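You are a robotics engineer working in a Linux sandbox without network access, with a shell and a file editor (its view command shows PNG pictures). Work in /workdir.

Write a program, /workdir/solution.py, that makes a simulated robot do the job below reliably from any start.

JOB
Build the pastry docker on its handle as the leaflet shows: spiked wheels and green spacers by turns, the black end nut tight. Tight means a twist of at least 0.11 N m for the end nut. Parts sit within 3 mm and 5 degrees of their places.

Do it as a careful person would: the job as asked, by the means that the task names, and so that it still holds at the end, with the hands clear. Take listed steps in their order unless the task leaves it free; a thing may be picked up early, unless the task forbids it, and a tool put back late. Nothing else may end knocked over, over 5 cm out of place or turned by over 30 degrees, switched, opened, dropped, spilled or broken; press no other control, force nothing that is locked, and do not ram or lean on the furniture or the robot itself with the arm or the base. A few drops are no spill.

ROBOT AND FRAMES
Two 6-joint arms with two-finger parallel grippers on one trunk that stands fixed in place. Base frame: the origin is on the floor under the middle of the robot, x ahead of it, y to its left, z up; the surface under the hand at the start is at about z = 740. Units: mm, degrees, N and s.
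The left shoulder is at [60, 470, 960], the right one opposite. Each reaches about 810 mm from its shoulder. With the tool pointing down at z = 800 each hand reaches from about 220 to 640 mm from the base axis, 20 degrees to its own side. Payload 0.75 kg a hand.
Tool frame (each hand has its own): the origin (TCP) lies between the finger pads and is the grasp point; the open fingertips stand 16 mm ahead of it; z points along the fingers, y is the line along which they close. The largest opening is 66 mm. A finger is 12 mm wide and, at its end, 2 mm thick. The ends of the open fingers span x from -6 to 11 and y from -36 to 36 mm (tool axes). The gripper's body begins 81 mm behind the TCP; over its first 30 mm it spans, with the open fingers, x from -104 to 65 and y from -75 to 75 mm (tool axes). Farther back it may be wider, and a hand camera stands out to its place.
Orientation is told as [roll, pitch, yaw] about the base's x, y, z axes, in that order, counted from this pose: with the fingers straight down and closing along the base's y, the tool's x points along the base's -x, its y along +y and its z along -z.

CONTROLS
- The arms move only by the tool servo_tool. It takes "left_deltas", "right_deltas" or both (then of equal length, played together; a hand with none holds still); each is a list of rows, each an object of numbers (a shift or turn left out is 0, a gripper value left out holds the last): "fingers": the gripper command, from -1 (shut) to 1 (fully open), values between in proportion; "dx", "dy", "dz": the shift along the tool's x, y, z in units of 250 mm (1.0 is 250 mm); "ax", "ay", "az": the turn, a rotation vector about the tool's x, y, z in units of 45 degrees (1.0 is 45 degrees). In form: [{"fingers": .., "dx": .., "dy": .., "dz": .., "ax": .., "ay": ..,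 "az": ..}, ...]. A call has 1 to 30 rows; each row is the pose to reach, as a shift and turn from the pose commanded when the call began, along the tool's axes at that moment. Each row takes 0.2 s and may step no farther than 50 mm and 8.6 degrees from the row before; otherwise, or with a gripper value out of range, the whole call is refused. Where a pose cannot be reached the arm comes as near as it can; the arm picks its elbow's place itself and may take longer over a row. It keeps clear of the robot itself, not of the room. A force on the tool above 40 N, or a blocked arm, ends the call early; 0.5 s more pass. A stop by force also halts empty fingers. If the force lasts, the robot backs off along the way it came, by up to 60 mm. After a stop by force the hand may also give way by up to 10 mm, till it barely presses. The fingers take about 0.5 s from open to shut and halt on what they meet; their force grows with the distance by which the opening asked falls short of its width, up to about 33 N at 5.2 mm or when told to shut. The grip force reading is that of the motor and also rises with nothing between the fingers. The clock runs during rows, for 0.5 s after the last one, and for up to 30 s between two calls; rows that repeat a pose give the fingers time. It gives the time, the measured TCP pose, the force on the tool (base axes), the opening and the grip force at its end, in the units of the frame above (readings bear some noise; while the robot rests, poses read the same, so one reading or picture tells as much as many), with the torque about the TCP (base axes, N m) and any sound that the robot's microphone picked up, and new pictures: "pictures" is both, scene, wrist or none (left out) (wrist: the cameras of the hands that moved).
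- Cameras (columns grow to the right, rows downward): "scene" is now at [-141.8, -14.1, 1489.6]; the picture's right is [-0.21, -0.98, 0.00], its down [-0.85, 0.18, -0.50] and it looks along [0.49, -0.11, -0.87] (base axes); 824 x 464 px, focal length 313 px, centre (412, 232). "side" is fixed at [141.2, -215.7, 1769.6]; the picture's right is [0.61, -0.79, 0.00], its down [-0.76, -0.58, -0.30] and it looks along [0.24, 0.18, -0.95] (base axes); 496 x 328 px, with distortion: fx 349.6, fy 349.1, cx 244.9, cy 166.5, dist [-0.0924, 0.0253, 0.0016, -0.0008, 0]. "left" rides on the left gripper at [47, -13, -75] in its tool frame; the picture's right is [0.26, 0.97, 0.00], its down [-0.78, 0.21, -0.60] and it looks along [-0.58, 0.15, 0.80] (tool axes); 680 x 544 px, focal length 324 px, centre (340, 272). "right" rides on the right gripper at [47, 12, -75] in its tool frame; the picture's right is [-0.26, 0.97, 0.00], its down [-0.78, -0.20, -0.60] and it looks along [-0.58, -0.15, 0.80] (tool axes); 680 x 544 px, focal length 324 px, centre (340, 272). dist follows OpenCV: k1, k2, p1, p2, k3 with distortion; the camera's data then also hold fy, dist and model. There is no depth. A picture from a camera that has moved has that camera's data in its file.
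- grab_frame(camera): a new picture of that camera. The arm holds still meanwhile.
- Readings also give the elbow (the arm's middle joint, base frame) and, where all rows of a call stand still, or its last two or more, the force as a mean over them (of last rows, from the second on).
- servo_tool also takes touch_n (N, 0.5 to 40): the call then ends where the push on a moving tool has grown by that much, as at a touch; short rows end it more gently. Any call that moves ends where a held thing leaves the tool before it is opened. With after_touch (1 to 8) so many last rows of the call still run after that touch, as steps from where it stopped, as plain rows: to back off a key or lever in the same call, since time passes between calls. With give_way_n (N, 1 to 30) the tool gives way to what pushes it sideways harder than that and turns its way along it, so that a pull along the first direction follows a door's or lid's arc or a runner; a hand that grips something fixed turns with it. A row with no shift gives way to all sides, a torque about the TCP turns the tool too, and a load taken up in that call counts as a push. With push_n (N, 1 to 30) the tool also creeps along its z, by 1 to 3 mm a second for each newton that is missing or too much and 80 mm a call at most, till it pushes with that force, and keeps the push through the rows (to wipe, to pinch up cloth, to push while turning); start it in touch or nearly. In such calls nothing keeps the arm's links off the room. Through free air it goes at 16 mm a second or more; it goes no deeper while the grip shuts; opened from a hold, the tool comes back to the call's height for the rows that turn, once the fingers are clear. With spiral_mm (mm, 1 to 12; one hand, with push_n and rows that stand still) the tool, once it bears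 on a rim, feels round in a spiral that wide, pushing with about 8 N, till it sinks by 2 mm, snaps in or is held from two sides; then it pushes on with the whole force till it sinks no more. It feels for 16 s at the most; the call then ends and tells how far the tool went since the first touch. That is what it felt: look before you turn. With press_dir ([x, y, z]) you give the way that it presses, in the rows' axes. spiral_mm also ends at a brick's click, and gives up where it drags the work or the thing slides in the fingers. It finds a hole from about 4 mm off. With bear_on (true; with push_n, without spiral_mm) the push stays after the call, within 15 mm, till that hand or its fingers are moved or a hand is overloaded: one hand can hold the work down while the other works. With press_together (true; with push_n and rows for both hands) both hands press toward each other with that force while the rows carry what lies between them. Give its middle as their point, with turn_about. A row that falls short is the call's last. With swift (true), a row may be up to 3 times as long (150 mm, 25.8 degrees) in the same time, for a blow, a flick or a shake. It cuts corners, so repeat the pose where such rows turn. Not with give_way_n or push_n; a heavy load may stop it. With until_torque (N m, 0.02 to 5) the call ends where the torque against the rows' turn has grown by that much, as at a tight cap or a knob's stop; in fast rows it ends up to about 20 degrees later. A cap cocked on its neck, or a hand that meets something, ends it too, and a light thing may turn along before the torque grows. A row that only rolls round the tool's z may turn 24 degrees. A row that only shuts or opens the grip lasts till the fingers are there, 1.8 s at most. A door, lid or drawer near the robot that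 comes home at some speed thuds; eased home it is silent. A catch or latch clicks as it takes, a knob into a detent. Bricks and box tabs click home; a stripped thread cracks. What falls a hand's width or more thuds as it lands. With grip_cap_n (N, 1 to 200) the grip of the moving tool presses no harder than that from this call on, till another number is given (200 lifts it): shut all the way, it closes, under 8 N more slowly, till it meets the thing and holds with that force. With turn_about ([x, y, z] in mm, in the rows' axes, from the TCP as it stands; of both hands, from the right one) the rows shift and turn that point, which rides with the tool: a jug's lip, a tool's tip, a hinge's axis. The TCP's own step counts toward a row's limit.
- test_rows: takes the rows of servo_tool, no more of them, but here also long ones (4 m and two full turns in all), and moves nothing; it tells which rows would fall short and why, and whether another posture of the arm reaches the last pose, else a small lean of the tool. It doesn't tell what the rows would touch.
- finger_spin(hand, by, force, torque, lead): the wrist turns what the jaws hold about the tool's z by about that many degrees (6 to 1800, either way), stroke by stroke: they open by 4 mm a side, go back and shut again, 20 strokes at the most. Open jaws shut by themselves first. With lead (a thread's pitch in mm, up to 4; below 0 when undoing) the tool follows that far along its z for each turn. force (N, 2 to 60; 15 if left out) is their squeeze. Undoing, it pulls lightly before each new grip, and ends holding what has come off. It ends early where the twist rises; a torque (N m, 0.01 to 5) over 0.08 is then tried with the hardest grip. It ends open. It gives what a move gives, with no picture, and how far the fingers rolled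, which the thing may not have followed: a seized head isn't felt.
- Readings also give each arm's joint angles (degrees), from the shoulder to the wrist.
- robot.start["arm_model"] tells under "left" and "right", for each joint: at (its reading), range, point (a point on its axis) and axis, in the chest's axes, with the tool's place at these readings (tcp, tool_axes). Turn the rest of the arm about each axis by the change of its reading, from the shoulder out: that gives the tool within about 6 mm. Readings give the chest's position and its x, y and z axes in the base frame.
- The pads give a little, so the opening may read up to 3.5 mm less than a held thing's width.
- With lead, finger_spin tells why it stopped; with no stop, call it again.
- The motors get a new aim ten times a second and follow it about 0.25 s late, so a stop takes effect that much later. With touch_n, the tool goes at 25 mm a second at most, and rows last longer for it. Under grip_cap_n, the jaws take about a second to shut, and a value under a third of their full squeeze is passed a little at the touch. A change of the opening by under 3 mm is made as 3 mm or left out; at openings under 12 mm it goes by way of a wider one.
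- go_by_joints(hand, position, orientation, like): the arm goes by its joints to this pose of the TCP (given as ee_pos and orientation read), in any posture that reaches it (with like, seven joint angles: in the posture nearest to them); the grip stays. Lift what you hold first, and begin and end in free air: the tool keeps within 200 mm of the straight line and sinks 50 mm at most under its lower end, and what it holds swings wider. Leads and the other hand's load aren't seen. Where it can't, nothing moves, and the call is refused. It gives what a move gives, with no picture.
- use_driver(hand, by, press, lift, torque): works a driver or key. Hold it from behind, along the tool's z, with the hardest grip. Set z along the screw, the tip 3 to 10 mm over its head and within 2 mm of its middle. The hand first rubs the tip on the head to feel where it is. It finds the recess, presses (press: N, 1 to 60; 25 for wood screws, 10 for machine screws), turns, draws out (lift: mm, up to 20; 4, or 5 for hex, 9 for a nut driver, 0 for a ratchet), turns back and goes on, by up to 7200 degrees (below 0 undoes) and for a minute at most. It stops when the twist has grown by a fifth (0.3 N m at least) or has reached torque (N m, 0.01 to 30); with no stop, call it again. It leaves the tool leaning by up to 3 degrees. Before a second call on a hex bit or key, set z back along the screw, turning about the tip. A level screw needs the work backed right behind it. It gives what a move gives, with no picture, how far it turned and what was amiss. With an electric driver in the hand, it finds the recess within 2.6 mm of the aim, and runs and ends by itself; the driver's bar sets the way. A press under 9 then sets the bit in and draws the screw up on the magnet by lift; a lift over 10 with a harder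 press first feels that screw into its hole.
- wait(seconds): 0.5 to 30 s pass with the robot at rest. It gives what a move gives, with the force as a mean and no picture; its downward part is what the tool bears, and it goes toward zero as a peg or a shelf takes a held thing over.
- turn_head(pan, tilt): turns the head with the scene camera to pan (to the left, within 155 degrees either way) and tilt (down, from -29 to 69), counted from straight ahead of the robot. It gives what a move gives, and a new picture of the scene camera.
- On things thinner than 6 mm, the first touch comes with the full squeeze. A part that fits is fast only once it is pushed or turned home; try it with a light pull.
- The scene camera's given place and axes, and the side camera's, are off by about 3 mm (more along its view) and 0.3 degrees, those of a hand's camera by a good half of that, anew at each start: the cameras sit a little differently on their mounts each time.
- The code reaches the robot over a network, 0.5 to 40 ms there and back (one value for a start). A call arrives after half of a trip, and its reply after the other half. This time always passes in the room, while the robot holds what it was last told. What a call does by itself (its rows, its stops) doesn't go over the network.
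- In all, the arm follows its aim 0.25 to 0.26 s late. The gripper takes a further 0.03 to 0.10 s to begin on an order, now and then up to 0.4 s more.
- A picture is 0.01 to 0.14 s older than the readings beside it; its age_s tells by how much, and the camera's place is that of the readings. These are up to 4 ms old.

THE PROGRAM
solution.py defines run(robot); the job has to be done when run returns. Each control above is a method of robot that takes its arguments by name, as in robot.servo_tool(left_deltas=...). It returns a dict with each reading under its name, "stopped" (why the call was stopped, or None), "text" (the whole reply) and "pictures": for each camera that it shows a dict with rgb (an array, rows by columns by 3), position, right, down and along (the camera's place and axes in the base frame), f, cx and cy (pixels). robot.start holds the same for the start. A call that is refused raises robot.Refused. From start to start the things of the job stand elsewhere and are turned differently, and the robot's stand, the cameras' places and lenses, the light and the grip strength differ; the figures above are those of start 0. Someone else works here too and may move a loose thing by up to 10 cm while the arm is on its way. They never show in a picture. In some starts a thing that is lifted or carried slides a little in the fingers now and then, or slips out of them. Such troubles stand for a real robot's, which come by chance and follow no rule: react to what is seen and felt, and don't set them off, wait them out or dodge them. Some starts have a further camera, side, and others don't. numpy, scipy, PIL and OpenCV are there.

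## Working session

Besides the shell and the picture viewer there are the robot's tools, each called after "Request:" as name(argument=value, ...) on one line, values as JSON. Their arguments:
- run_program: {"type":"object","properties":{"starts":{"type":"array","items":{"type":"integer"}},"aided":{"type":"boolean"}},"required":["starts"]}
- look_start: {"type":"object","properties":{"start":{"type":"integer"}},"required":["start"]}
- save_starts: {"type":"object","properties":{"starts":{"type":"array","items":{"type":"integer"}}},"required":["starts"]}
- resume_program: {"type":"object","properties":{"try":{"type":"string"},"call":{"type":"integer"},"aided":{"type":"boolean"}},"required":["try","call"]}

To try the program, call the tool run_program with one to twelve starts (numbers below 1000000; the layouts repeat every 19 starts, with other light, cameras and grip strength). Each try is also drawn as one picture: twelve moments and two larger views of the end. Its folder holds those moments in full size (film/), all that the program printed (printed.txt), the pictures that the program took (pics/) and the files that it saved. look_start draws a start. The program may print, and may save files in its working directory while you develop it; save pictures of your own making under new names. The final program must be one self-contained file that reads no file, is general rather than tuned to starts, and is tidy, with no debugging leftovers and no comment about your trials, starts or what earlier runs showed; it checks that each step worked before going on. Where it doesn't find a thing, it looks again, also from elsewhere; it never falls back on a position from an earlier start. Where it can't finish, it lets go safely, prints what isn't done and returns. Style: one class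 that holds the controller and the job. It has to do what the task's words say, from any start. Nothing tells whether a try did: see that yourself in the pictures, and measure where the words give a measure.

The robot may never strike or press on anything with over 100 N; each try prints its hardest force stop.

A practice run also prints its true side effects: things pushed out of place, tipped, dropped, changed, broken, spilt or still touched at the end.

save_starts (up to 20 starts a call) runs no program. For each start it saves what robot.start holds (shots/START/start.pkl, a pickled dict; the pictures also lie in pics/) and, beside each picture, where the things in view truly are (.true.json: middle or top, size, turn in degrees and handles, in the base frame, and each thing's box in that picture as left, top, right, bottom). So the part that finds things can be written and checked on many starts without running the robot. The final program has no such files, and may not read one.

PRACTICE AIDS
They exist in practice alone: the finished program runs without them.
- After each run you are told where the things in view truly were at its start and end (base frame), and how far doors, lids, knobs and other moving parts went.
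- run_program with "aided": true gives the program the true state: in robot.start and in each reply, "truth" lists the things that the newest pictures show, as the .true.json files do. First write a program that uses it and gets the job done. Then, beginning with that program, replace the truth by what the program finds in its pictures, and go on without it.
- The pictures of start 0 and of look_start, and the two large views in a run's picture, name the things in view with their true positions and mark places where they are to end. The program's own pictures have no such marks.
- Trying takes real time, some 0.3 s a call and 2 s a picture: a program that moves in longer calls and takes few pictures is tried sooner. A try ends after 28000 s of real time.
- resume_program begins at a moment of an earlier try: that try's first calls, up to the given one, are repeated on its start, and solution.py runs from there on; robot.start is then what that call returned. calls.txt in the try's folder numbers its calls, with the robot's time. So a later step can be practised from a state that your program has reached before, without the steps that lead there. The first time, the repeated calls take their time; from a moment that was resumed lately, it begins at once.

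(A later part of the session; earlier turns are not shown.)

View /workdir/runs/030_start1010/film.png

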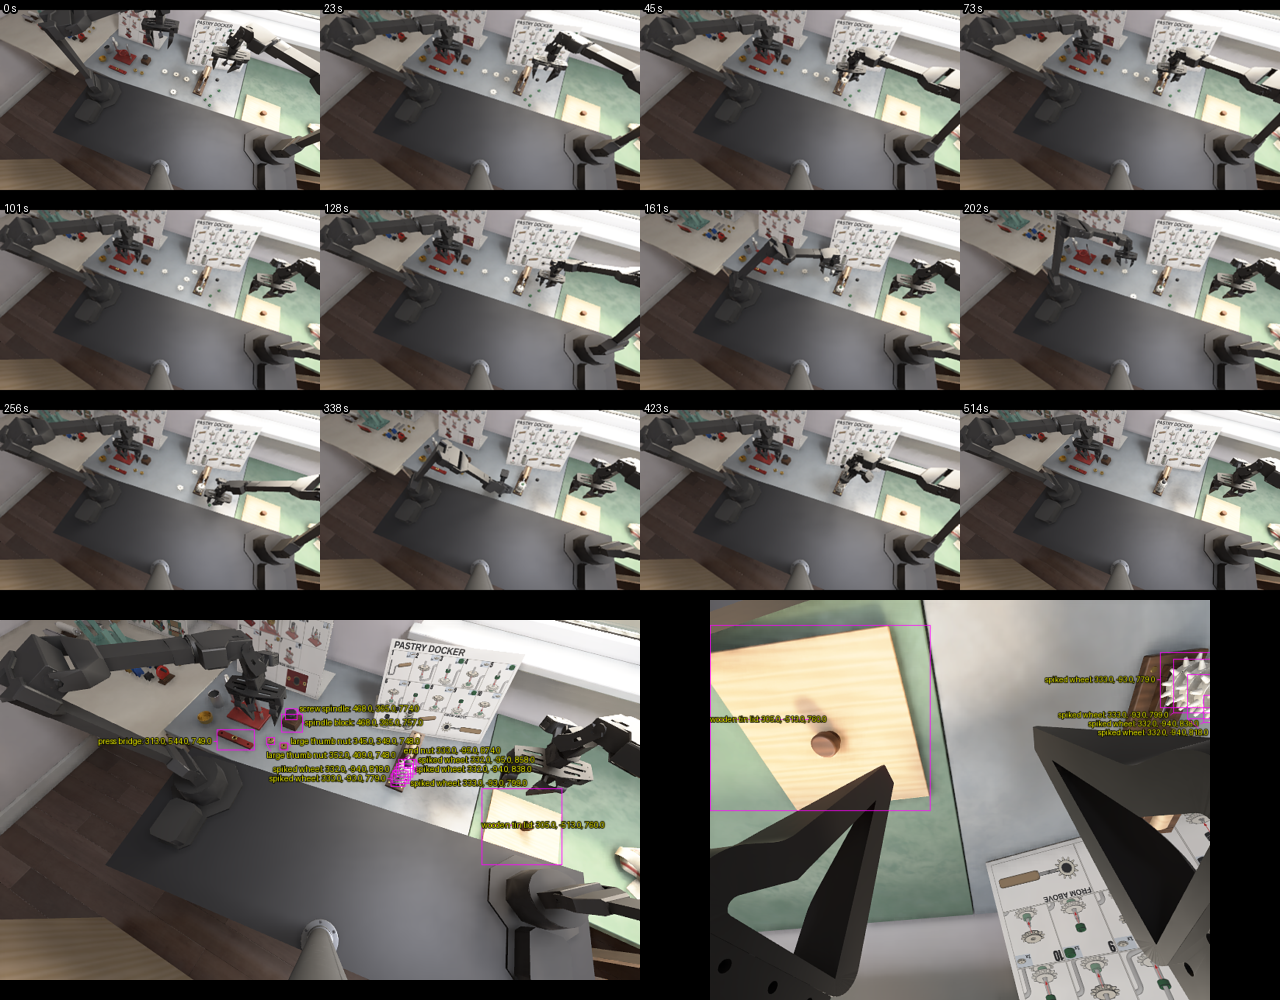

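Request:
run_program(starts=[1012,1013,1014,1015,1016,1017,1018,1019,1020,1021,1022,1023])

```text
start 1012: the program ran to its end; ended at 442 s after 325 calls; force stops 0; side effects: none; picture: runs/031_start1012/film.png
truly, at the start (base frame, mm): spiked wheel middle [229.0, -117.0, 745.0], turned -114.0 degrees; green spacer middle [377.0, -257.0, 745.0], turned 26.0 degrees; spiked wheel middle [246.0, -36.0, 745.0], turned -90.0 degrees; green spacer middle [253.0, -282.0, 745.0], turned -72.0 degrees; spiked wheel middle [343.0, -65.0, 745.0], turned -50.0 degrees; green spacer middle [403.0, -370.0, 745.0], turned 0.0 degrees; spiked wheel middle [411.0, 97.0, 745.0], turned -18.0 degrees; green spacer middle [282.0, -336.0, 745.0], turned -74.0 degrees; spiked wheel middle [451.0, -16.0, 745.0], turned -73.0 degrees; end nut middle [439.0, -326.0, 748.0], turned -140.0 degrees; docker handle middle [375.0, -171.0, 812.0], turned -96.0 degrees; screw spindle middle [418.0, 297.0, 774.0], turned -96.0 degrees; large thumb nut middle [295.0, 280.0, 748.0], turned -96.0 degrees; spindle block middle [418.0, 297.0, 757.0], turned -96.0 degrees; large thumb nut middle [301.0, 339.0, 748.0], turned -96.0 degrees; docker leaflet middle [622.0, -179.0, 873.0], turned -93.0 degrees
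truly, at the end (base frame, mm): spiked wheel middle [292.0, -163.0, 779.0], turned 77.0 degrees; green spacer middle [292.0, -164.0, 848.0], turned -19.0 degrees; spiked wheel middle [292.0, -163.0, 799.0], turned -68.0 degrees; green spacer middle [292.0, -163.0, 809.0], turned -53.0 degrees; spiked wheel middle [292.0, -163.0, 818.0], turned -38.0 degrees; green spacer middle [292.0, -164.0, 828.0], turned -19.0 degrees; spiked wheel middle [292.0, -164.0, 838.0], turned -8.0 degrees; green spacer middle [292.0, -163.0, 789.0], turned -65.0 degrees; spiked wheel middle [292.0, -164.0, 858.0], turned -79.0 degrees; end nut middle [292.0, -165.0, 874.0], turned -57.0 degrees; large thumb nut middle [301.0, 339.0, 748.0], turned -96.0 degrees; large thumb nut middle [295.0, 280.0, 748.0], turned -96.0 degrees; screw spindle middle [418.0, 297.0, 774.0], turned -96.0 degrees; docker handle middle [376.0, -171.0, 812.0], turned -95.0 degrees; spindle block middle [418.0, 297.0, 757.0], turned -96.0 degrees; press bridge middle [259.0, 474.0, 749.0], turned -96.0 degrees
The docker is built; its nut bore a twist of 0.23 N m.

start 1013: the program ran to its end; ended at 483 s after 360 calls; force stops 0; side effects: none; picture: runs/031_start1013/film.png
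truly, at the start (base frame, mm): spiked wheel middle [329.0, -115.0, 745.0], turned -74.0 degrees; green spacer middle [302.0, -181.0, 745.0], turned 69.0 degrees; spiked wheel middle [370.0, 48.0, 745.0], turned -71.0 degrees; green spacer middle [523.0, -337.0, 745.0], turned -115.0 degrees; spiked wheel middle [459.0, 1.0, 745.0], turned 25.0 degrees; green spacer middle [411.0, -190.0, 745.0], turned 92.0 degrees; spiked wheel middle [532.0, 99.0, 745.0], turned 8.0 degrees; green spacer middle [368.0, -206.0, 745.0], turned 139.0 degrees; spiked wheel middle [548.0, -19.0, 745.0], turned -161.0 degrees; end nut middle [596.0, -317.0, 748.0], turned -117.0 degrees; docker handle middle [504.0, -115.0, 812.0], turned -89.0 degrees; large thumb nut middle [374.0, 323.0, 748.0], turned -89.0 degrees; screw spindle middle [493.0, 355.0, 774.0], turned -89.0 degrees; large thumb nut middle [373.0, 383.0, 748.0], turned -89.0 degrees; spindle block middle [493.0, 355.0, 757.0], turned -89.0 degrees
truly, at the end (base frame, mm): spiked wheel middle [418.0, -116.0, 779.0], turned -31.0 degrees; green spacer middle [418.0, -114.0, 848.0], turned -75.0 degrees; spiked wheel middle [418.0, -115.0, 799.0], turned -61.0 degrees; green spacer middle [418.0, -114.0, 828.0], turned -100.0 degrees; spiked wheel middle [418.0, -114.0, 838.0], turned 29.0 degrees; spiked wheel middle [418.0, -115.0, 818.0], turned 28.0 degrees; green spacer middle [418.0, -115.0, 809.0], turned 152.0 degrees; spiked wheel middle [418.0, -114.0, 858.0], turned 71.0 degrees; end nut middle [418.0, -114.0, 874.0], turned -121.0 degrees; large thumb nut middle [374.0, 323.0, 748.0], turned -89.0 degrees; large thumb nut middle [373.0, 383.0, 748.0], turned -89.0 degrees; screw spindle middle [493.0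, 355.0, 774.0], turned -89.0 degrees; press bridge middle [316.0, 513.0, 749.0], turned -89.0 degrees; spindle block middle [493.0, 355.0, 757.0], turned -89.0 degrees; press stand middle [451.0, 534.0, 820.0], turned -89.0 degrees; wooden tin lid middle [445.0, -537.0, 760.0], turned -89.0 degrees
The docker is built; its nut bore a twist of 0.18 N m.

start 1014: the program ran to its end; ended at 454 s after 341 calls; force stops 0; side effects: none; picture: runs/031_start1014/film.png
truly, at the start (base frame, mm): spiked wheel middle [339.0, -58.0, 745.0], turned -63.0 degrees; green spacer middle [488.0, -271.0, 745.0], turned 137.0 degrees; spiked wheel middle [308.0, 54.0, 745.0], turned -63.0 degrees; green spacer middle [469.0, -223.0, 745.0], turned -18.0 degrees; spiked wheel middle [433.0, -50.0, 745.0], turned -92.0 degrees; green spacer middle [311.0, -242.0, 745.0], turned 118.0 degrees; spiked wheel middle [394.0, 124.0, 745.0], turned 84.0 degrees; green spacer middle [501.0, -330.0, 745.0], turned 149.0 degrees; spiked wheel middle [544.0, 25.0, 745.0], turned -42.0 degrees; end nut middle [556.0, -203.0, 748.0], turned 82.0 degrees; docker handle middle [496.0, -149.0, 812.0], turned -91.0 degrees; large thumb nut middle [381.0, 293.0, 748.0], turned -91.0 degrees; screw spindle middle [502.0, 320.0, 774.0], turned -91.0 degrees; large thumb nut middle [382.0, 353.0, 748.0], turned -91.0 degrees; spindle block middle [502.0, 320.0, 757.0], turned -91.0 degrees
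truly, at the end (base frame, mm): spiked wheel middle [410.0, -149.0, 818.0], turned -70.0 degrees; green spacer middle [410.0, -149.0, 809.0], turned 143.0 degrees; spiked wheel middle [410.0, -149.0, 799.0], turned -36.0 degrees; green spacer middle [410.0, -149.0, 789.0], turned -61.0 degrees; spiked wheel middle [410.0, -148.0, 779.0], turned -95.0 degrees; green spacer middle [410.0, -150.0, 848.0], turned 122.0 degrees; spiked wheel middle [410.0, -150.0, 838.0], turned 75.0 degrees; green spacer middle [410.0, -150.0, 828.0], turned 150.0 degrees; spiked wheel middle [410.0, -150.0, 858.0], turned -49.0 degrees; end nut middle [411.0, -151.0, 874.0], turned -73.0 degrees; large thumb nut middle [382.0, 353.0, 748.0], turned -91.0 degrees; large thumb nut middle [381.0, 293.0, 748.0], turned -91.0 degrees; press bridge middle [330.0, 484.0, 749.0], turned -91.0 degrees; screw spindle middle [502.0, 320.0, 774.0], turned -91.0 degrees; spindle block middle [502.0, 320.0, 757.0], turned -91.0 degrees; press stand middle [465.0, 501.0, 820.0], turned -91.0 degrees
The docker is built; its nut bore a twist of 0.22 N m.

start 1015: the program ran to its end; ended at 511 s after 376 calls; force stops 0; side effects: none; picture: runs/031_start1015/film.png
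truly, at the start (base frame, mm): spiked wheel middle [273.0, -23.0, 745.0], turned -127.0 degrees; green spacer middle [284.0, -213.0, 745.0], turned 36.0 degrees; spiked wheel middle [321.0, 116.0, 745.0], turned -66.0 degrees; green spacer middle [218.0, -242.0, 745.0], turned -149.0 degrees; spiked wheel middle [403.0, -28.0, 745.0], turned -155.0 degrees; green spacer middle [410.0, -214.0, 745.0], turned 145.0 degrees; spiked wheel middle [445.0, 96.0, 745.0], turned -104.0 degrees; green spacer middle [508.0, -284.0, 745.0], turned -135.0 degrees; spiked wheel middle [521.0, 14.0, 745.0], turned -95.0 degrees; end nut middle [490.0, -228.0, 748.0], turned 23.0 degrees; docker handle middle [439.0, -136.0, 812.0], turned -96.0 degrees; large thumb nut middle [361.0, 314.0, 748.0], turned -96.0 degrees; screw spindle middle [483.0, 331.0, 774.0], turned -96.0 degrees; large thumb nut middle [367.0, 374.0, 748.0], turned -96.0 degrees; spindle block middle [483.0, 331.0, 757.0], turned -96.0 degrees
truly, at the end (base frame, mm): spiked wheel middle [356.0, -127.0, 779.0], turned -128.0 degrees; green spacer middle [356.0, -126.0, 809.0], turned 44.0 degrees; spiked wheel middle [356.0, -126.0, 838.0], turned -66.0 degrees; green spacer middle [356.0, -126.0, 828.0], turned 38.0 degrees; spiked wheel middle [356.0, -127.0, 799.0], turned -157.0 degrees; spiked wheel middle [356.0, -126.0, 818.0], turned -97.0 degrees; green spacer middle [356.0, -126.0, 848.0], turned 106.0 degrees; spiked wheel middle [356.0, -126.0, 858.0], turned -96.0 degrees; end nut middle [356.0, -126.0, 874.0], turned 171.0 degrees; large thumb nut middle [361.0, 314.0, 748.0], turned -96.0 degrees; large thumb nut middle [367.0, 374.0, 748.0], turned -96.0 degrees; screw spindle middle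 [483.0, 331.0, 774.0], turned -96.0 degrees; press bridge middle [326.0, 509.0, 749.0], turned -96.0 degrees; spindle block middle [483.0, 331.0, 757.0], turned -96.0 degrees; wooden tin lid middle [332.0, -549.0, 760.0], turned -96.0 degrees; docker handle middle [440.0, -136.0, 812.0], turned -96.0 degrees
Setback: the fingers did not close on the spacer.
Setback: the spacer is not where it was seen.
The docker is built; its nut bore a twist of 0.17 N m.

start 1016: the program ran to its end; ended at 468 s after 353 calls; force stops 0; side effects: none; picture: runs/031_start1016/film.png
truly, at the start (base frame, mm): spiked wheel middle [229.0, -44.0, 745.0], turned 56.0 degrees; green spacer middle [251.0, -297.0, 745.0], turned -85.0 degrees; spiked wheel middle [428.0, 114.0, 745.0], turned 1.0 degrees; green spacer middle [204.0, -384.0, 745.0], turned -166.0 degrees; spiked wheel middle [329.0, -93.0, 745.0], turned 138.0 degrees; green spacer middle [324.0, -266.0, 745.0], turned 45.0 degrees; spiked wheel middle [443.0, 23.0, 745.0], turned 22.0 degrees; green spacer middle [455.0, -248.0, 745.0], turned 113.0 degrees; spiked wheel middle [466.0, -72.0, 745.0], turned 72.0 degrees; end nut middle [405.0, -412.0, 748.0], turned -159.0 degrees; docker handle middle [417.0, -187.0, 812.0], turned -90.0 degrees; screw spindle middle [413.0, 283.0, 774.0], turned -90.0 degrees; large thumb nut middle [293.0, 253.0, 748.0], turned -90.0 degrees; spindle block middle [413.0, 283.0, 757.0], turned -90.0 degrees; large thumb nut middle [292.0, 313.0, 748.0], turned -90.0 degrees; press stand middle [372.0, 463.0, 820.0], turned -90.0 degrees
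truly, at the end (base frame, mm): spiked wheel middle [331.0, -186.0, 858.0], turned 59.0 degrees; green spacer middle [331.0, -187.0, 809.0], turned -55.0 degrees; spiked wheel middle [331.0, -187.0, 818.0], turned -1.0 degrees; green spacer middle [331.0, -186.0, 848.0], turned -141.0 degrees; spiked wheel middle [331.0, -187.0, 779.0], turned 149.0 degrees; green spacer middle [331.0, -187.0, 789.0], turned 48.0 degrees; spiked wheel middle [331.0, -186.0, 838.0], turned 30.0 degrees; spiked wheel middle [331.0, -187.0, 799.0], turned 58.0 degrees; end nut middle [332.0, -186.0, 874.0], turned 47.0 degrees; large thumb nut middle [292.0, 313.0, 748.0], turned -90.0 degrees; screw spindle middle [413.0, 283.0, 774.0], turned -90.0 degrees; large thumb nut middle [293.0, 253.0, 748.0], turned -90.0 degrees; press bridge middle [237.0, 443.0, 749.0], turned -90.0 degrees; press stand middle [372.0, 463.0, 820.0], turned -90.0 degrees; spindle block middle [413.0, 283.0, 757.0], turned -90.0 degrees; docker handle middle [416.0, -187.0, 812.0], turned -90.0 degrees
Setback: the wheel slipped out of the left hand.
The docker is built; its nut bore a twist of 0.18 N m.

start 1017: the program ran to its end; ended at 556 s after 440 calls; force stops 0; side effects: none; picture: runs/031_start1017/film.png
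truly, at the start (base frame, mm): spiked wheel middle [272.0, -117.0, 745.0], turned -86.0 degrees; green spacer middle [429.0, -253.0, 745.0], turned 176.0 degrees; spiked wheel middle [314.0, 108.0, 745.0], turned -180.0 degrees; green spacer middle [374.0, -278.0, 745.0], turned 39.0 degrees; spiked wheel middle [417.0, -52.0, 745.0], turned 17.0 degrees; green spacer middle [355.0, -219.0, 745.0], turned 63.0 degrees; spiked wheel middle [438.0, 97.0, 745.0], turned 66.0 degrees; green spacer middle [530.0, -330.0, 745.0], turned 127.0 degrees; spiked wheel middle [539.0, 13.0, 745.0], turned 110.0 degrees; end nut middle [535.0, -227.0, 748.0], turned 121.0 degrees; docker handle middle [454.0, -124.0, 812.0], turned -85.0 degrees; large thumb nut middle [292.0, 304.0, 748.0], turned -85.0 degrees; screw spindle middle [409.0, 344.0, 774.0], turned -85.0 degrees; large thumb nut middle [287.0, 364.0, 748.0], turned -85.0 degrees; spindle block middle [409.0, 344.0, 757.0], turned -85.0 degrees
truly, at the end (base frame, mm): spiked wheel middle [369.0, -130.0, 799.0], turned -56.0 degrees; green spacer middle [369.0, -130.0, 828.0], turned 163.0 degrees; spiked wheel middle [369.0, -129.0, 838.0], turned -145.0 degrees; green spacer middle [369.0, -130.0, 809.0], turned 57.0 degrees; spiked wheel middle [369.0, -131.0, 779.0], turned 94.0 degrees; green spacer middle [369.0, -130.0, 789.0], turned 49.0 degrees; spiked wheel middle [369.0, -130.0, 818.0], turned 96.0 degrees; green spacer middle [369.0, -129.0, 848.0], turned 178.0 degrees; spiked wheel middle [369.0, -129.0, 858.0], turned 130.0 degrees; end nut middle [369.0, -129.0, 874.0], turned 15.0 degrees; large thumb nut middle [287.0, 364.0, 748.0], turned -85.0 degrees; large thumb nut middle [292.0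, 304.0, 748.0], turned -85.0 degrees; screw spindle middle [409.0, 344.0, 774.0], turned -85.0 degrees; spindle block middle [409.0, 344.0, 757.0], turned -85.0 degrees; press bridge middle [221.0, 488.0, 749.0], turned -85.0 degrees; press stand middle [354.0, 520.0, 820.0], turned -85.0 degrees
Setback: the wheel is not where it was seen.
Setback: the wheel slipped out of the left hand.
Setback: the fingers do not get down beside the wheel.
Setback: the fingers do not get down beside the wheel.
The docker is built; its nut bore a twist of 0.31 N m.

start 1018: the program ran to its end; ended at 446 s after 333 calls; force stops 0; side effects: none; picture: runs/031_start1018/film.png
truly, at the start (base frame, mm): spiked wheel middle [286.0, -159.0, 745.0], turned -113.0 degrees; green spacer middle [461.0, -404.0, 745.0], turned 140.0 degrees; spiked wheel middle [227.0, 3.0, 745.0], turned -152.0 degrees; green spacer middle [443.0, -308.0, 745.0], turned -6.0 degrees; spiked wheel middle [371.0, -75.0, 745.0], turned -23.0 degrees; green spacer middle [368.0, -303.0, 745.0], turned 68.0 degrees; spiked wheel middle [426.0, 63.0, 745.0], turned -165.0 degrees; green spacer middle [533.0, -394.0, 745.0], turned 43.0 degrees; spiked wheel middle [473.0, -82.0, 745.0], turned -45.0 degrees; end nut middle [504.0, -283.0, 748.0], turned -19.0 degrees; docker handle middle [441.0, -229.0, 812.0], turned -86.0 degrees; large thumb nut middle [291.0, 202.0, 748.0], turned -86.0 degrees; screw spindle middle [409.0, 239.0, 774.0], turned -86.0 degrees; spindle block middle [409.0, 239.0, 757.0], turned -86.0 degrees; large thumb nut middle [287.0, 262.0, 748.0], turned -86.0 degrees; docker leaflet middle [689.0, -138.0, 873.0], turned -84.0 degrees
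truly, at the end (base frame, mm): spiked wheel middle [356.0, -234.0, 818.0], turned -87.0 degrees; green spacer middle [356.0, -234.0, 828.0], turned 159.0 degrees; spiked wheel middle [356.0, -234.0, 858.0], turned -146.0 degrees; green spacer middle [356.0, -234.0, 809.0], turned -49.0 degrees; spiked wheel middle [356.0, -234.0, 779.0], turned 3.0 degrees; green spacer middle [356.0, -234.0, 789.0], turned -170.0 degrees; spiked wheel middle [356.0, -234.0, 838.0], turned -147.0 degrees; green spacer middle [356.0, -234.0, 848.0], turned 179.0 degrees; spiked wheel middle [356.0, -234.0, 799.0], turned -28.0 degrees; end nut middle [356.0, -234.0, 874.0], turned 180.0 degrees; press bridge middle [224.0, 388.0, 749.0], turned -86.0 degrees; large thumb nut middle [287.0, 262.0, 748.0], turned -86.0 degrees; press stand middle [358.0, 417.0, 820.0], turned -86.0 degrees; screw spindle middle [409.0, 239.0, 774.0], turned -86.0 degrees; large thumb nut middle [291.0, 202.0, 748.0], turned -86.0 degrees; docker handle middle [440.0, -229.0, 812.0], turned -87.0 degrees
The docker is built; its nut bore a twist of 0.19 N m.

start 1019: the program ran to its end; ended at 563 s after 391 calls; force stops 0; side effects: none; picture: runs/031_start1019/film.png
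truly, at the start (base frame, mm): spiked wheel middle [222.0, 10.0, 745.0], turned -118.0 degrees; green spacer middle [207.0, -103.0, 745.0], turned 167.0 degrees; spiked wheel middle [228.0, 158.0, 745.0], turned -34.0 degrees; green spacer middle [295.0, -184.0, 745.0], turned -124.0 degrees; spiked wheel middle [329.0, 18.0, 745.0], turned -55.0 degrees; green spacer middle [311.0, -247.0, 745.0], turned -3.0 degrees; spiked wheel middle [443.0, 202.0, 745.0], turned -150.0 degrees; green spacer middle [391.0, -208.0, 745.0], turned -98.0 degrees; spiked wheel middle [440.0, 47.0, 745.0], turned 108.0 degrees; end nut middle [450.0, -193.0, 748.0], turned -99.0 degrees; docker handle middle [358.0, -89.0, 812.0], turned -96.0 degrees; screw spindle middle [401.0, 379.0, 774.0], turned -96.0 degrees; large thumb nut middle [279.0, 361.0, 748.0], turned -96.0 degrees; spindle block middle [401.0, 379.0, 757.0], turned -96.0 degrees; large thumb nut middle [285.0, 421.0, 748.0], turned -96.0 degrees; press stand middle [379.0, 562.0, 820.0], turned -96.0 degrees
truly, at the end (base frame, mm): spiked wheel middle [275.0, -80.0, 858.0], turned -97.0 degrees; green spacer middle [275.0, -81.0, 848.0], turned 166.0 degrees; spiked wheel middle [275.0, -80.0, 838.0], turned -39.0 degrees; green spacer middle [275.0, -81.0, 789.0], turned -116.0 degrees; spiked wheel middle [275.0, -81.0, 779.0], turned -38.0 degrees; green spacer middle [275.0, -81.0, 828.0], turned 4.0 degrees; spiked wheel middle [275.0, -81.0, 818.0], turned -128.0 degrees; green spacer middle [275.0, -81.0, 809.0], turned -93.0 degrees; spiked wheel middle [275.0, -81.0, 799.0], turned 112.0 degrees; end nut middle [276.0, -80.0, 874.0], turned -11.0 degrees; large thumb nut middle [279.0, 361.0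, 748.0], turned -96.0 degrees; screw spindle middle [401.0, 379.0, 774.0], turned -96.0 degrees; large thumb nut middle [285.0, 421.0, 748.0], turned -96.0 degrees; spindle block middle [401.0, 379.0, 757.0], turned -96.0 degrees; wooden tin lid middle [253.0, -502.0, 760.0], turned -96.0 degrees; docker handle middle [359.0, -89.0, 812.0], turned -96.0 degrees
The docker is built; its nut bore a twist of 0.18 N m.

start 1020: the program ran to its end; ended at 442 s after 324 calls; force stops 0; side effects: none; picture: runs/031_start1020/film.png
truly, at the start (base frame, mm): spiked wheel middle [258.0, -36.0, 745.0], turned -72.0 degrees; green spacer middle [327.0, -222.0, 745.0], turned 151.0 degrees; spiked wheel middle [241.0, 76.0, 745.0], turned -65.0 degrees; green spacer middle [325.0, -272.0, 745.0], turned 27.0 degrees; spiked wheel middle [343.0, 19.0, 745.0], turned 34.0 degrees; green spacer middle [334.0, -168.0, 745.0], turned 145.0 degrees; spiked wheel middle [493.0, 187.0, 745.0], turned 43.0 degrees; green spacer middle [585.0, -242.0, 745.0], turned -164.0 degrees; spiked wheel middle [518.0, 51.0, 745.0], turned -97.0 degrees; end nut middle [511.0, -154.0, 748.0], turned 149.0 degrees; docker handle middle [440.0, -81.0, 812.0], turned -83.0 degrees; screw spindle middle [381.0, 385.0, 774.0], turned -83.0 degrees; large thumb nut middle [265.0, 341.0, 748.0], turned -83.0 degrees; spindle block middle [381.0, 385.0, 757.0], turned -83.0 degrees; large thumb nut middle [258.0, 401.0, 748.0], turned -83.0 degrees
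truly, at the end (base frame, mm): spiked wheel middle [357.0, -92.0, 779.0], turned -54.0 degrees; green spacer middle [357.0, -92.0, 828.0], turned 177.0 degrees; spiked wheel middle [357.0, -92.0, 818.0], turned -22.0 degrees; green spacer middle [357.0, -92.0, 809.0], turned 48.0 degrees; spiked wheel middle [357.0, -92.0, 799.0], turned 68.0 degrees; green spacer middle [357.0, -91.0, 789.0], turned 153.0 degrees; spiked wheel middle [357.0, -93.0, 858.0], turned 65.0 degrees; green spacer middle [357.0, -93.0, 848.0], turned -3.0 degrees; spiked wheel middle [357.0, -92.0, 838.0], turned -83.0 degrees; end nut middle [357.0, -93.0, 874.0], turned -75.0 degrees; screw spindle middle [381.0, 385.0, 774.0], turned -83.0 degrees; large thumb nut middle [265.0, 341.0, 748.0], turned -83.0 degrees; large thumb nut middle [258.0, 401.0, 748.0], turned -83.0 degrees; spindle block middle [381.0, 385.0, 757.0], turned -83.0 degrees; press bridge middle [188.0, 523.0, 749.0], turned -83.0 degrees; press stand middle [320.0, 559.0, 820.0], turned -83.0 degrees
The docker is built; its nut bore a twist of 0.20 N m.

start 1021: the program ran to its end; ended at 437 s after 325 calls; force stops 0; side effects: none; picture: runs/031_start1021/film.png
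truly, at the start (base frame, mm): spiked wheel middle [282.0, -85.0, 745.0], turned -73.0 degrees; green spacer middle [327.0, -242.0, 745.0], turned 60.0 degrees; spiked wheel middle [368.0, 7.0, 745.0], turned -89.0 degrees; green spacer middle [383.0, -289.0, 745.0], turned -11.0 degrees; spiked wheel middle [422.0, -81.0, 745.0], turned -51.0 degrees; green spacer middle [472.0, -259.0, 745.0], turned -163.0 degrees; spiked wheel middle [396.0, 110.0, 745.0], turned 33.0 degrees; green spacer middle [396.0, -411.0, 745.0], turned -27.0 degrees; spiked wheel middle [455.0, 28.0, 745.0], turned -180.0 degrees; end nut middle [519.0, -271.0, 748.0], turned -40.0 degrees; large thumb nut middle [327.0, 256.0, 748.0], turned -87.0 degrees; docker handle middle [472.0, -178.0, 812.0], turned -87.0 degrees; screw spindle middle [446.0, 292.0, 774.0], turned -87.0 degrees; large thumb nut middle [325.0, 316.0, 748.0], turned -87.0 degrees; spindle block middle [446.0, 292.0, 757.0], turned -87.0 degrees
truly, at the end (base frame, mm): spiked wheel middle [387.0, -180.0, 818.0], turned -58.0 degrees; spiked wheel middle [387.0, -181.0, 799.0], turned -58.0 degrees; spiked wheel middle [387.0, -181.0, 779.0], turned -28.0 degrees; spiked wheel middle [387.0, -180.0, 838.0], turned 61.0 degrees; green spacer middle [387.0, -180.0, 828.0], turned -9.0 degrees; spiked wheel middle [387.0, -179.0, 858.0], turned -178.0 degrees; end nut middle [387.0, -179.0, 874.0], turned -151.0 degrees; large thumb nut middle [325.0, 316.0, 748.0], turned -87.0 degrees; large thumb nut middle [327.0, 256.0, 748.0], turned -87.0 degrees; press bridge middle [264.0, 443.0, 749.0], turned -87.0 degrees; screw spindle middle [446.0, 292.0, 774.0], turned -87.0 degrees; press stand middle [398.0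, 469.0, 820.0], turned -87.0 degrees; spindle block middle [446.0, 292.0, 757.0], turned -87.0 degrees; docker handle middle [471.0, -177.0, 812.0], turned -88.0 degrees; brass sieve cup middle [291.0, 615.0, 751.0], turned -87.0 degrees; steel barrel middle [385.0, 629.0, 768.0], turned -87.0 degrees
The docker is built; its nut bore a twist of 0.21 N m.

start 1022: the program ran to its end; ended at 426 s after 328 calls; force stops 0; side effects: none; picture: runs/031_start1022/film.png
truly, at the start (base frame, mm): spiked wheel middle [283.0, -83.0, 745.0], turned -107.0 degrees; green spacer middle [371.0, -270.0, 745.0], turned -149.0 degrees; spiked wheel middle [290.0, 58.0, 745.0], turned -58.0 degrees; green spacer middle [346.0, -227.0, 745.0], turned -120.0 degrees; spiked wheel middle [405.0, -11.0, 745.0], turned -175.0 degrees; green spacer middle [474.0, -63.0, 745.0], turned -154.0 degrees; spiked wheel middle [489.0, 168.0, 745.0], turned 14.0 degrees; green spacer middle [250.0, -210.0, 745.0], turned -148.0 degrees; spiked wheel middle [496.0, 1.0, 745.0], turned 123.0 degrees; end nut middle [473.0, -250.0, 748.0], turned -34.0 degrees; docker handle middle [444.0, -133.0, 812.0], turned -94.0 degrees; large thumb nut middle [348.0, 314.0, 748.0], turned -94.0 degrees; screw spindle middle [470.0, 336.0, 774.0], turned -94.0 degrees; large thumb nut middle [352.0, 374.0, 748.0], turned -94.0 degrees; spindle block middle [470.0, 336.0, 757.0], turned -94.0 degrees
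truly, at the end (base frame, mm): spiked wheel middle [360.0, -127.0, 779.0], turned -94.0 degrees; spiked wheel middle [360.0, -127.0, 818.0], turned -34.0 degrees; spiked wheel middle [360.0, -127.0, 799.0], turned -154.0 degrees; spiked wheel middle [360.0, -127.0, 838.0], turned 26.0 degrees; green spacer middle [360.0, -127.0, 828.0], turned -121.0 degrees; spiked wheel middle [360.0, -127.0, 858.0], turned 146.0 degrees; end nut middle [360.0, -127.0, 874.0], turned 174.0 degrees; large thumb nut middle [348.0, 314.0, 748.0], turned -94.0 degrees; large thumb nut middle [352.0, 374.0, 748.0], turned -94.0 degrees; screw spindle middle [470.0, 336.0, 774.0], turned -94.0 degrees; press bridge middle [305.0, 507.0, 749.0], turned -94.0 degrees; spindle block middle [470.0, 336.0, 757.0], turned -94.0 degrees; wooden tin lid middle [354.0, -549.0, 760.0], turned -94.0 degrees; docker handle middle [444.0, -133.0, 812.0], turned -94.0 degrees; press stand middle [441.0, 518.0, 820.0], turned -94.0 degrees; brass sieve cup middle [351.0, 674.0, 751.0], turned -94.0 degrees
The docker is built; its nut bore a twist of 0.23 N m.

start 1023: the program ran to its end; ended at 486 s after 365 calls; force stops 0; side effects: none; picture: runs/031_start1023/film.png
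truly, at the start (base frame, mm): spiked wheel middle [268.0, -102.0, 745.0], turned -61.0 degrees; green spacer middle [379.0, -249.0, 745.0], turned 115.0 degrees; spiked wheel middle [319.0, 71.0, 745.0], turned -76.0 degrees; green spacer middle [301.0, -260.0, 745.0], turned -94.0 degrees; spiked wheel middle [400.0, -19.0, 745.0], turned 97.0 degrees; green spacer middle [496.0, -350.0, 745.0], turned 146.0 degrees; spiked wheel middle [550.0, 107.0, 745.0], turned -26.0 degrees; green spacer middle [290.0, -349.0, 745.0], turned -22.0 degrees; spiked wheel middle [520.0, 8.0, 745.0], turned 7.0 degrees; end nut middle [485.0, -227.0, 748.0], turned 22.0 degrees; large thumb nut middle [366.0, 312.0, 748.0], turned -94.0 degrees; docker handle middle [462.0, -135.0, 812.0], turned -94.0 degrees; screw spindle middle [487.0, 334.0, 774.0], turned -94.0 degrees; large thumb nut middle [370.0, 372.0, 748.0], turned -94.0 degrees; spindle block middle [487.0, 334.0, 757.0], turned -94.0 degrees
truly, at the end (base frame, mm): spiked wheel middle [379.0, -129.0, 779.0], turned -64.0 degrees; green spacer middle [378.0, -129.0, 809.0], turned 125.0 degrees; spiked wheel middle [379.0, -129.0, 818.0], turned -64.0 degrees; spiked wheel middle [378.0, -129.0, 799.0], turned 117.0 degrees; green spacer middle [378.0, -129.0, 789.0], turned 161.0 degrees; spiked wheel middle [379.0, -129.0, 838.0], turned -36.0 degrees; green spacer middle [378.0, -129.0, 828.0], turned -13.0 degrees; spiked wheel middle [379.0, -128.0, 858.0], turned 26.0 degrees; end nut middle [379.0, -128.0, 874.0], turned 168.0 degrees; large thumb nut middle [366.0, 312.0, 748.0], turned -94.0 degrees; large thumb nut middle [370.0, 372.0, 748.0], turned -94.0 degrees; screw spindle middle [487.0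, 334.0, 774.0], turned -94.0 degrees; press bridge middle [323.0, 505.0, 749.0], turned -94.0 degrees; spindle block middle [487.0, 334.0, 757.0], turned -94.0 degrees; wooden tin lid middle [371.0, -551.0, 760.0], turned -94.0 degrees; docker handle middle [463.0, -135.0, 812.0], turned -94.0 degrees
Setback: the wheel slipped out of the right hand.
The docker is built; its nut bore a twist of 0.23 N m.
```

```bash
cd /workdir && ls runs/031_start1017/pics | wc -l && ls runs/031_start1017/pics | tr '\n' ' ' | cut -c1-3000; echo; head -30 runs/031_start1017/calls.txt | cut -c1-200; df -h /workdir | tail -1
```

```text
224
000_left.json 000_left.png 000_right.json 000_right.png 000_scene.json 000_scene.png 000_side.json 000_side.png 005_left.json 005_left.png 007_left.json 007_left.png 010_left.json 010_left.png 015_right.json 015_right.png 017_right.json 017_right.png 020_right.json 020_right.png 022_right.json 022_right.png 024_right.json 024_right.png 027_right.json 027_right.png 029_right.json 029_right.png 032_right.json 032_right.png 038_right.json 038_right.png 042_right.json 042_right.png 050_right.json 050_right.png 053_right.json 053_right.png 056_right.json 056_right.png 061_right.json 061_right.png 065_right.json 065_right.png 076_right.json 076_right.png 079_right.json 079_right.png 081_right.json 081_right.png 084_right.json 084_right.png 085_left.json 085_left.png 087_right.json 087_right.png 089_right.json 089_right.png 095_right.json 095_right.png 099_right.json 099_right.png 107_right.json 107_right.png 110_right.json 110_right.png 113_right.json 113_right.png 119_right.json 119_right.png 124_right.json 124_right.png 134_right.json 134_right.png 139_left.json 139_left.png 141_left.json 141_left.png 145_left.json 145_left.png 148_left.json 148_left.png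 152_left.json 152_left.png 157_right.json 157_right.png 159_right.json 159_right.png 165_right.json 165_right.png 168_right.json 168_right.png 175_right.json 175_right.png 177_right.json 177_right.png 180_right.json 180_right.png 185_right.json 185_right.png 188_right.json 188_right.png 195_right.json 195_right.png 199_left.json 199_left.png 201_left.json 201_left.png 208_left.json 208_left.png 210_left.json 210_left.png 215_left.json 215_left.png 219_right.json 219_right.png 221_right.json 221_right.png 226_right.json 226_right.png 229_right.json 229_right.png 238_right.json 238_right.png 240_right.json 240_right.png 243_right.json 243_right.png 247_right.json 247_right.png 252_right.json 252_right.png 263_right.json 263_right.png 268_left.json 268_left.png 270_left.json 270_left.png 278_left.json 278_left.png 281_right.json 281_right.png 285_left.json 285_left.png 287_left.json 287_left.png 289_left.json 289_left.png 291_left.json 291_left.png 296_right.json 296_right.png 298_right.json 298_right.png 311_right.json 311_right.png 312_left.json 312_left.png 314_right.json 314_right.png 316_right.json 316_right.png 328_right.json 328_right.png 329_left.json 329_left.png 334_left.json 334_left.png 336_left.json 336_left.png 338_left.json 338_left.png 343_right.json 343_right.png 345_right.json 345_right.png 356_right.json 356_right.png 358_right.json 358_right.png 364_right.json 364_right.png 366_right.json 366_right.png 368_right.json 368_right.png 372_right.json 372_right.png 375_right.json 375_right.png 382_right.json 382_right.png 385_right.json 385_right.png 388_right.json 388_right.png 401_right.json 401_right.png 408_right.json 408_right.png 413_right.json 413_right.png 418_right.json 418_right.png 422_right.json 422_right.png 429_right.json 429_right.png 434_right.json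 434_right.png 441_right.j

1 0.8 s servo_tool
2 3.3 s servo_tool
3 5.1 s servo_tool
4 5.1 s grab_frame
5 8.0 s servo_tool
6 8.0 s grab_frame
7 10.7 s servo_tool
8 10.7 s grab_frame
9 12.3 s servo_tool
10 15.4 s servo_tool
11 17.0 s servo_tool
12 17.0 s grab_frame
13 19.9 s servo_tool
14 19.9 s grab_frame
15 23.2 s servo_tool
16 23.2 s grab_frame
17 26.0 s servo_tool
18 26.1 s grab_frame
19 27.7 s servo_tool
20 27.7 s grab_frame
21 29.1 s servo_tool
22 29.1 s grab_frame
23 34.0 s servo_tool
24 34.0 s grab_frame
25 35.8 s servo_tool
26 35.8 s grab_frame
27 37.6 s servo_tool
28 38.4 s servo_tool
29 39.8 s servo_tool
30 41.3 s servo_tool
/dev/vda        252G  8.2G   73G  11% /
```

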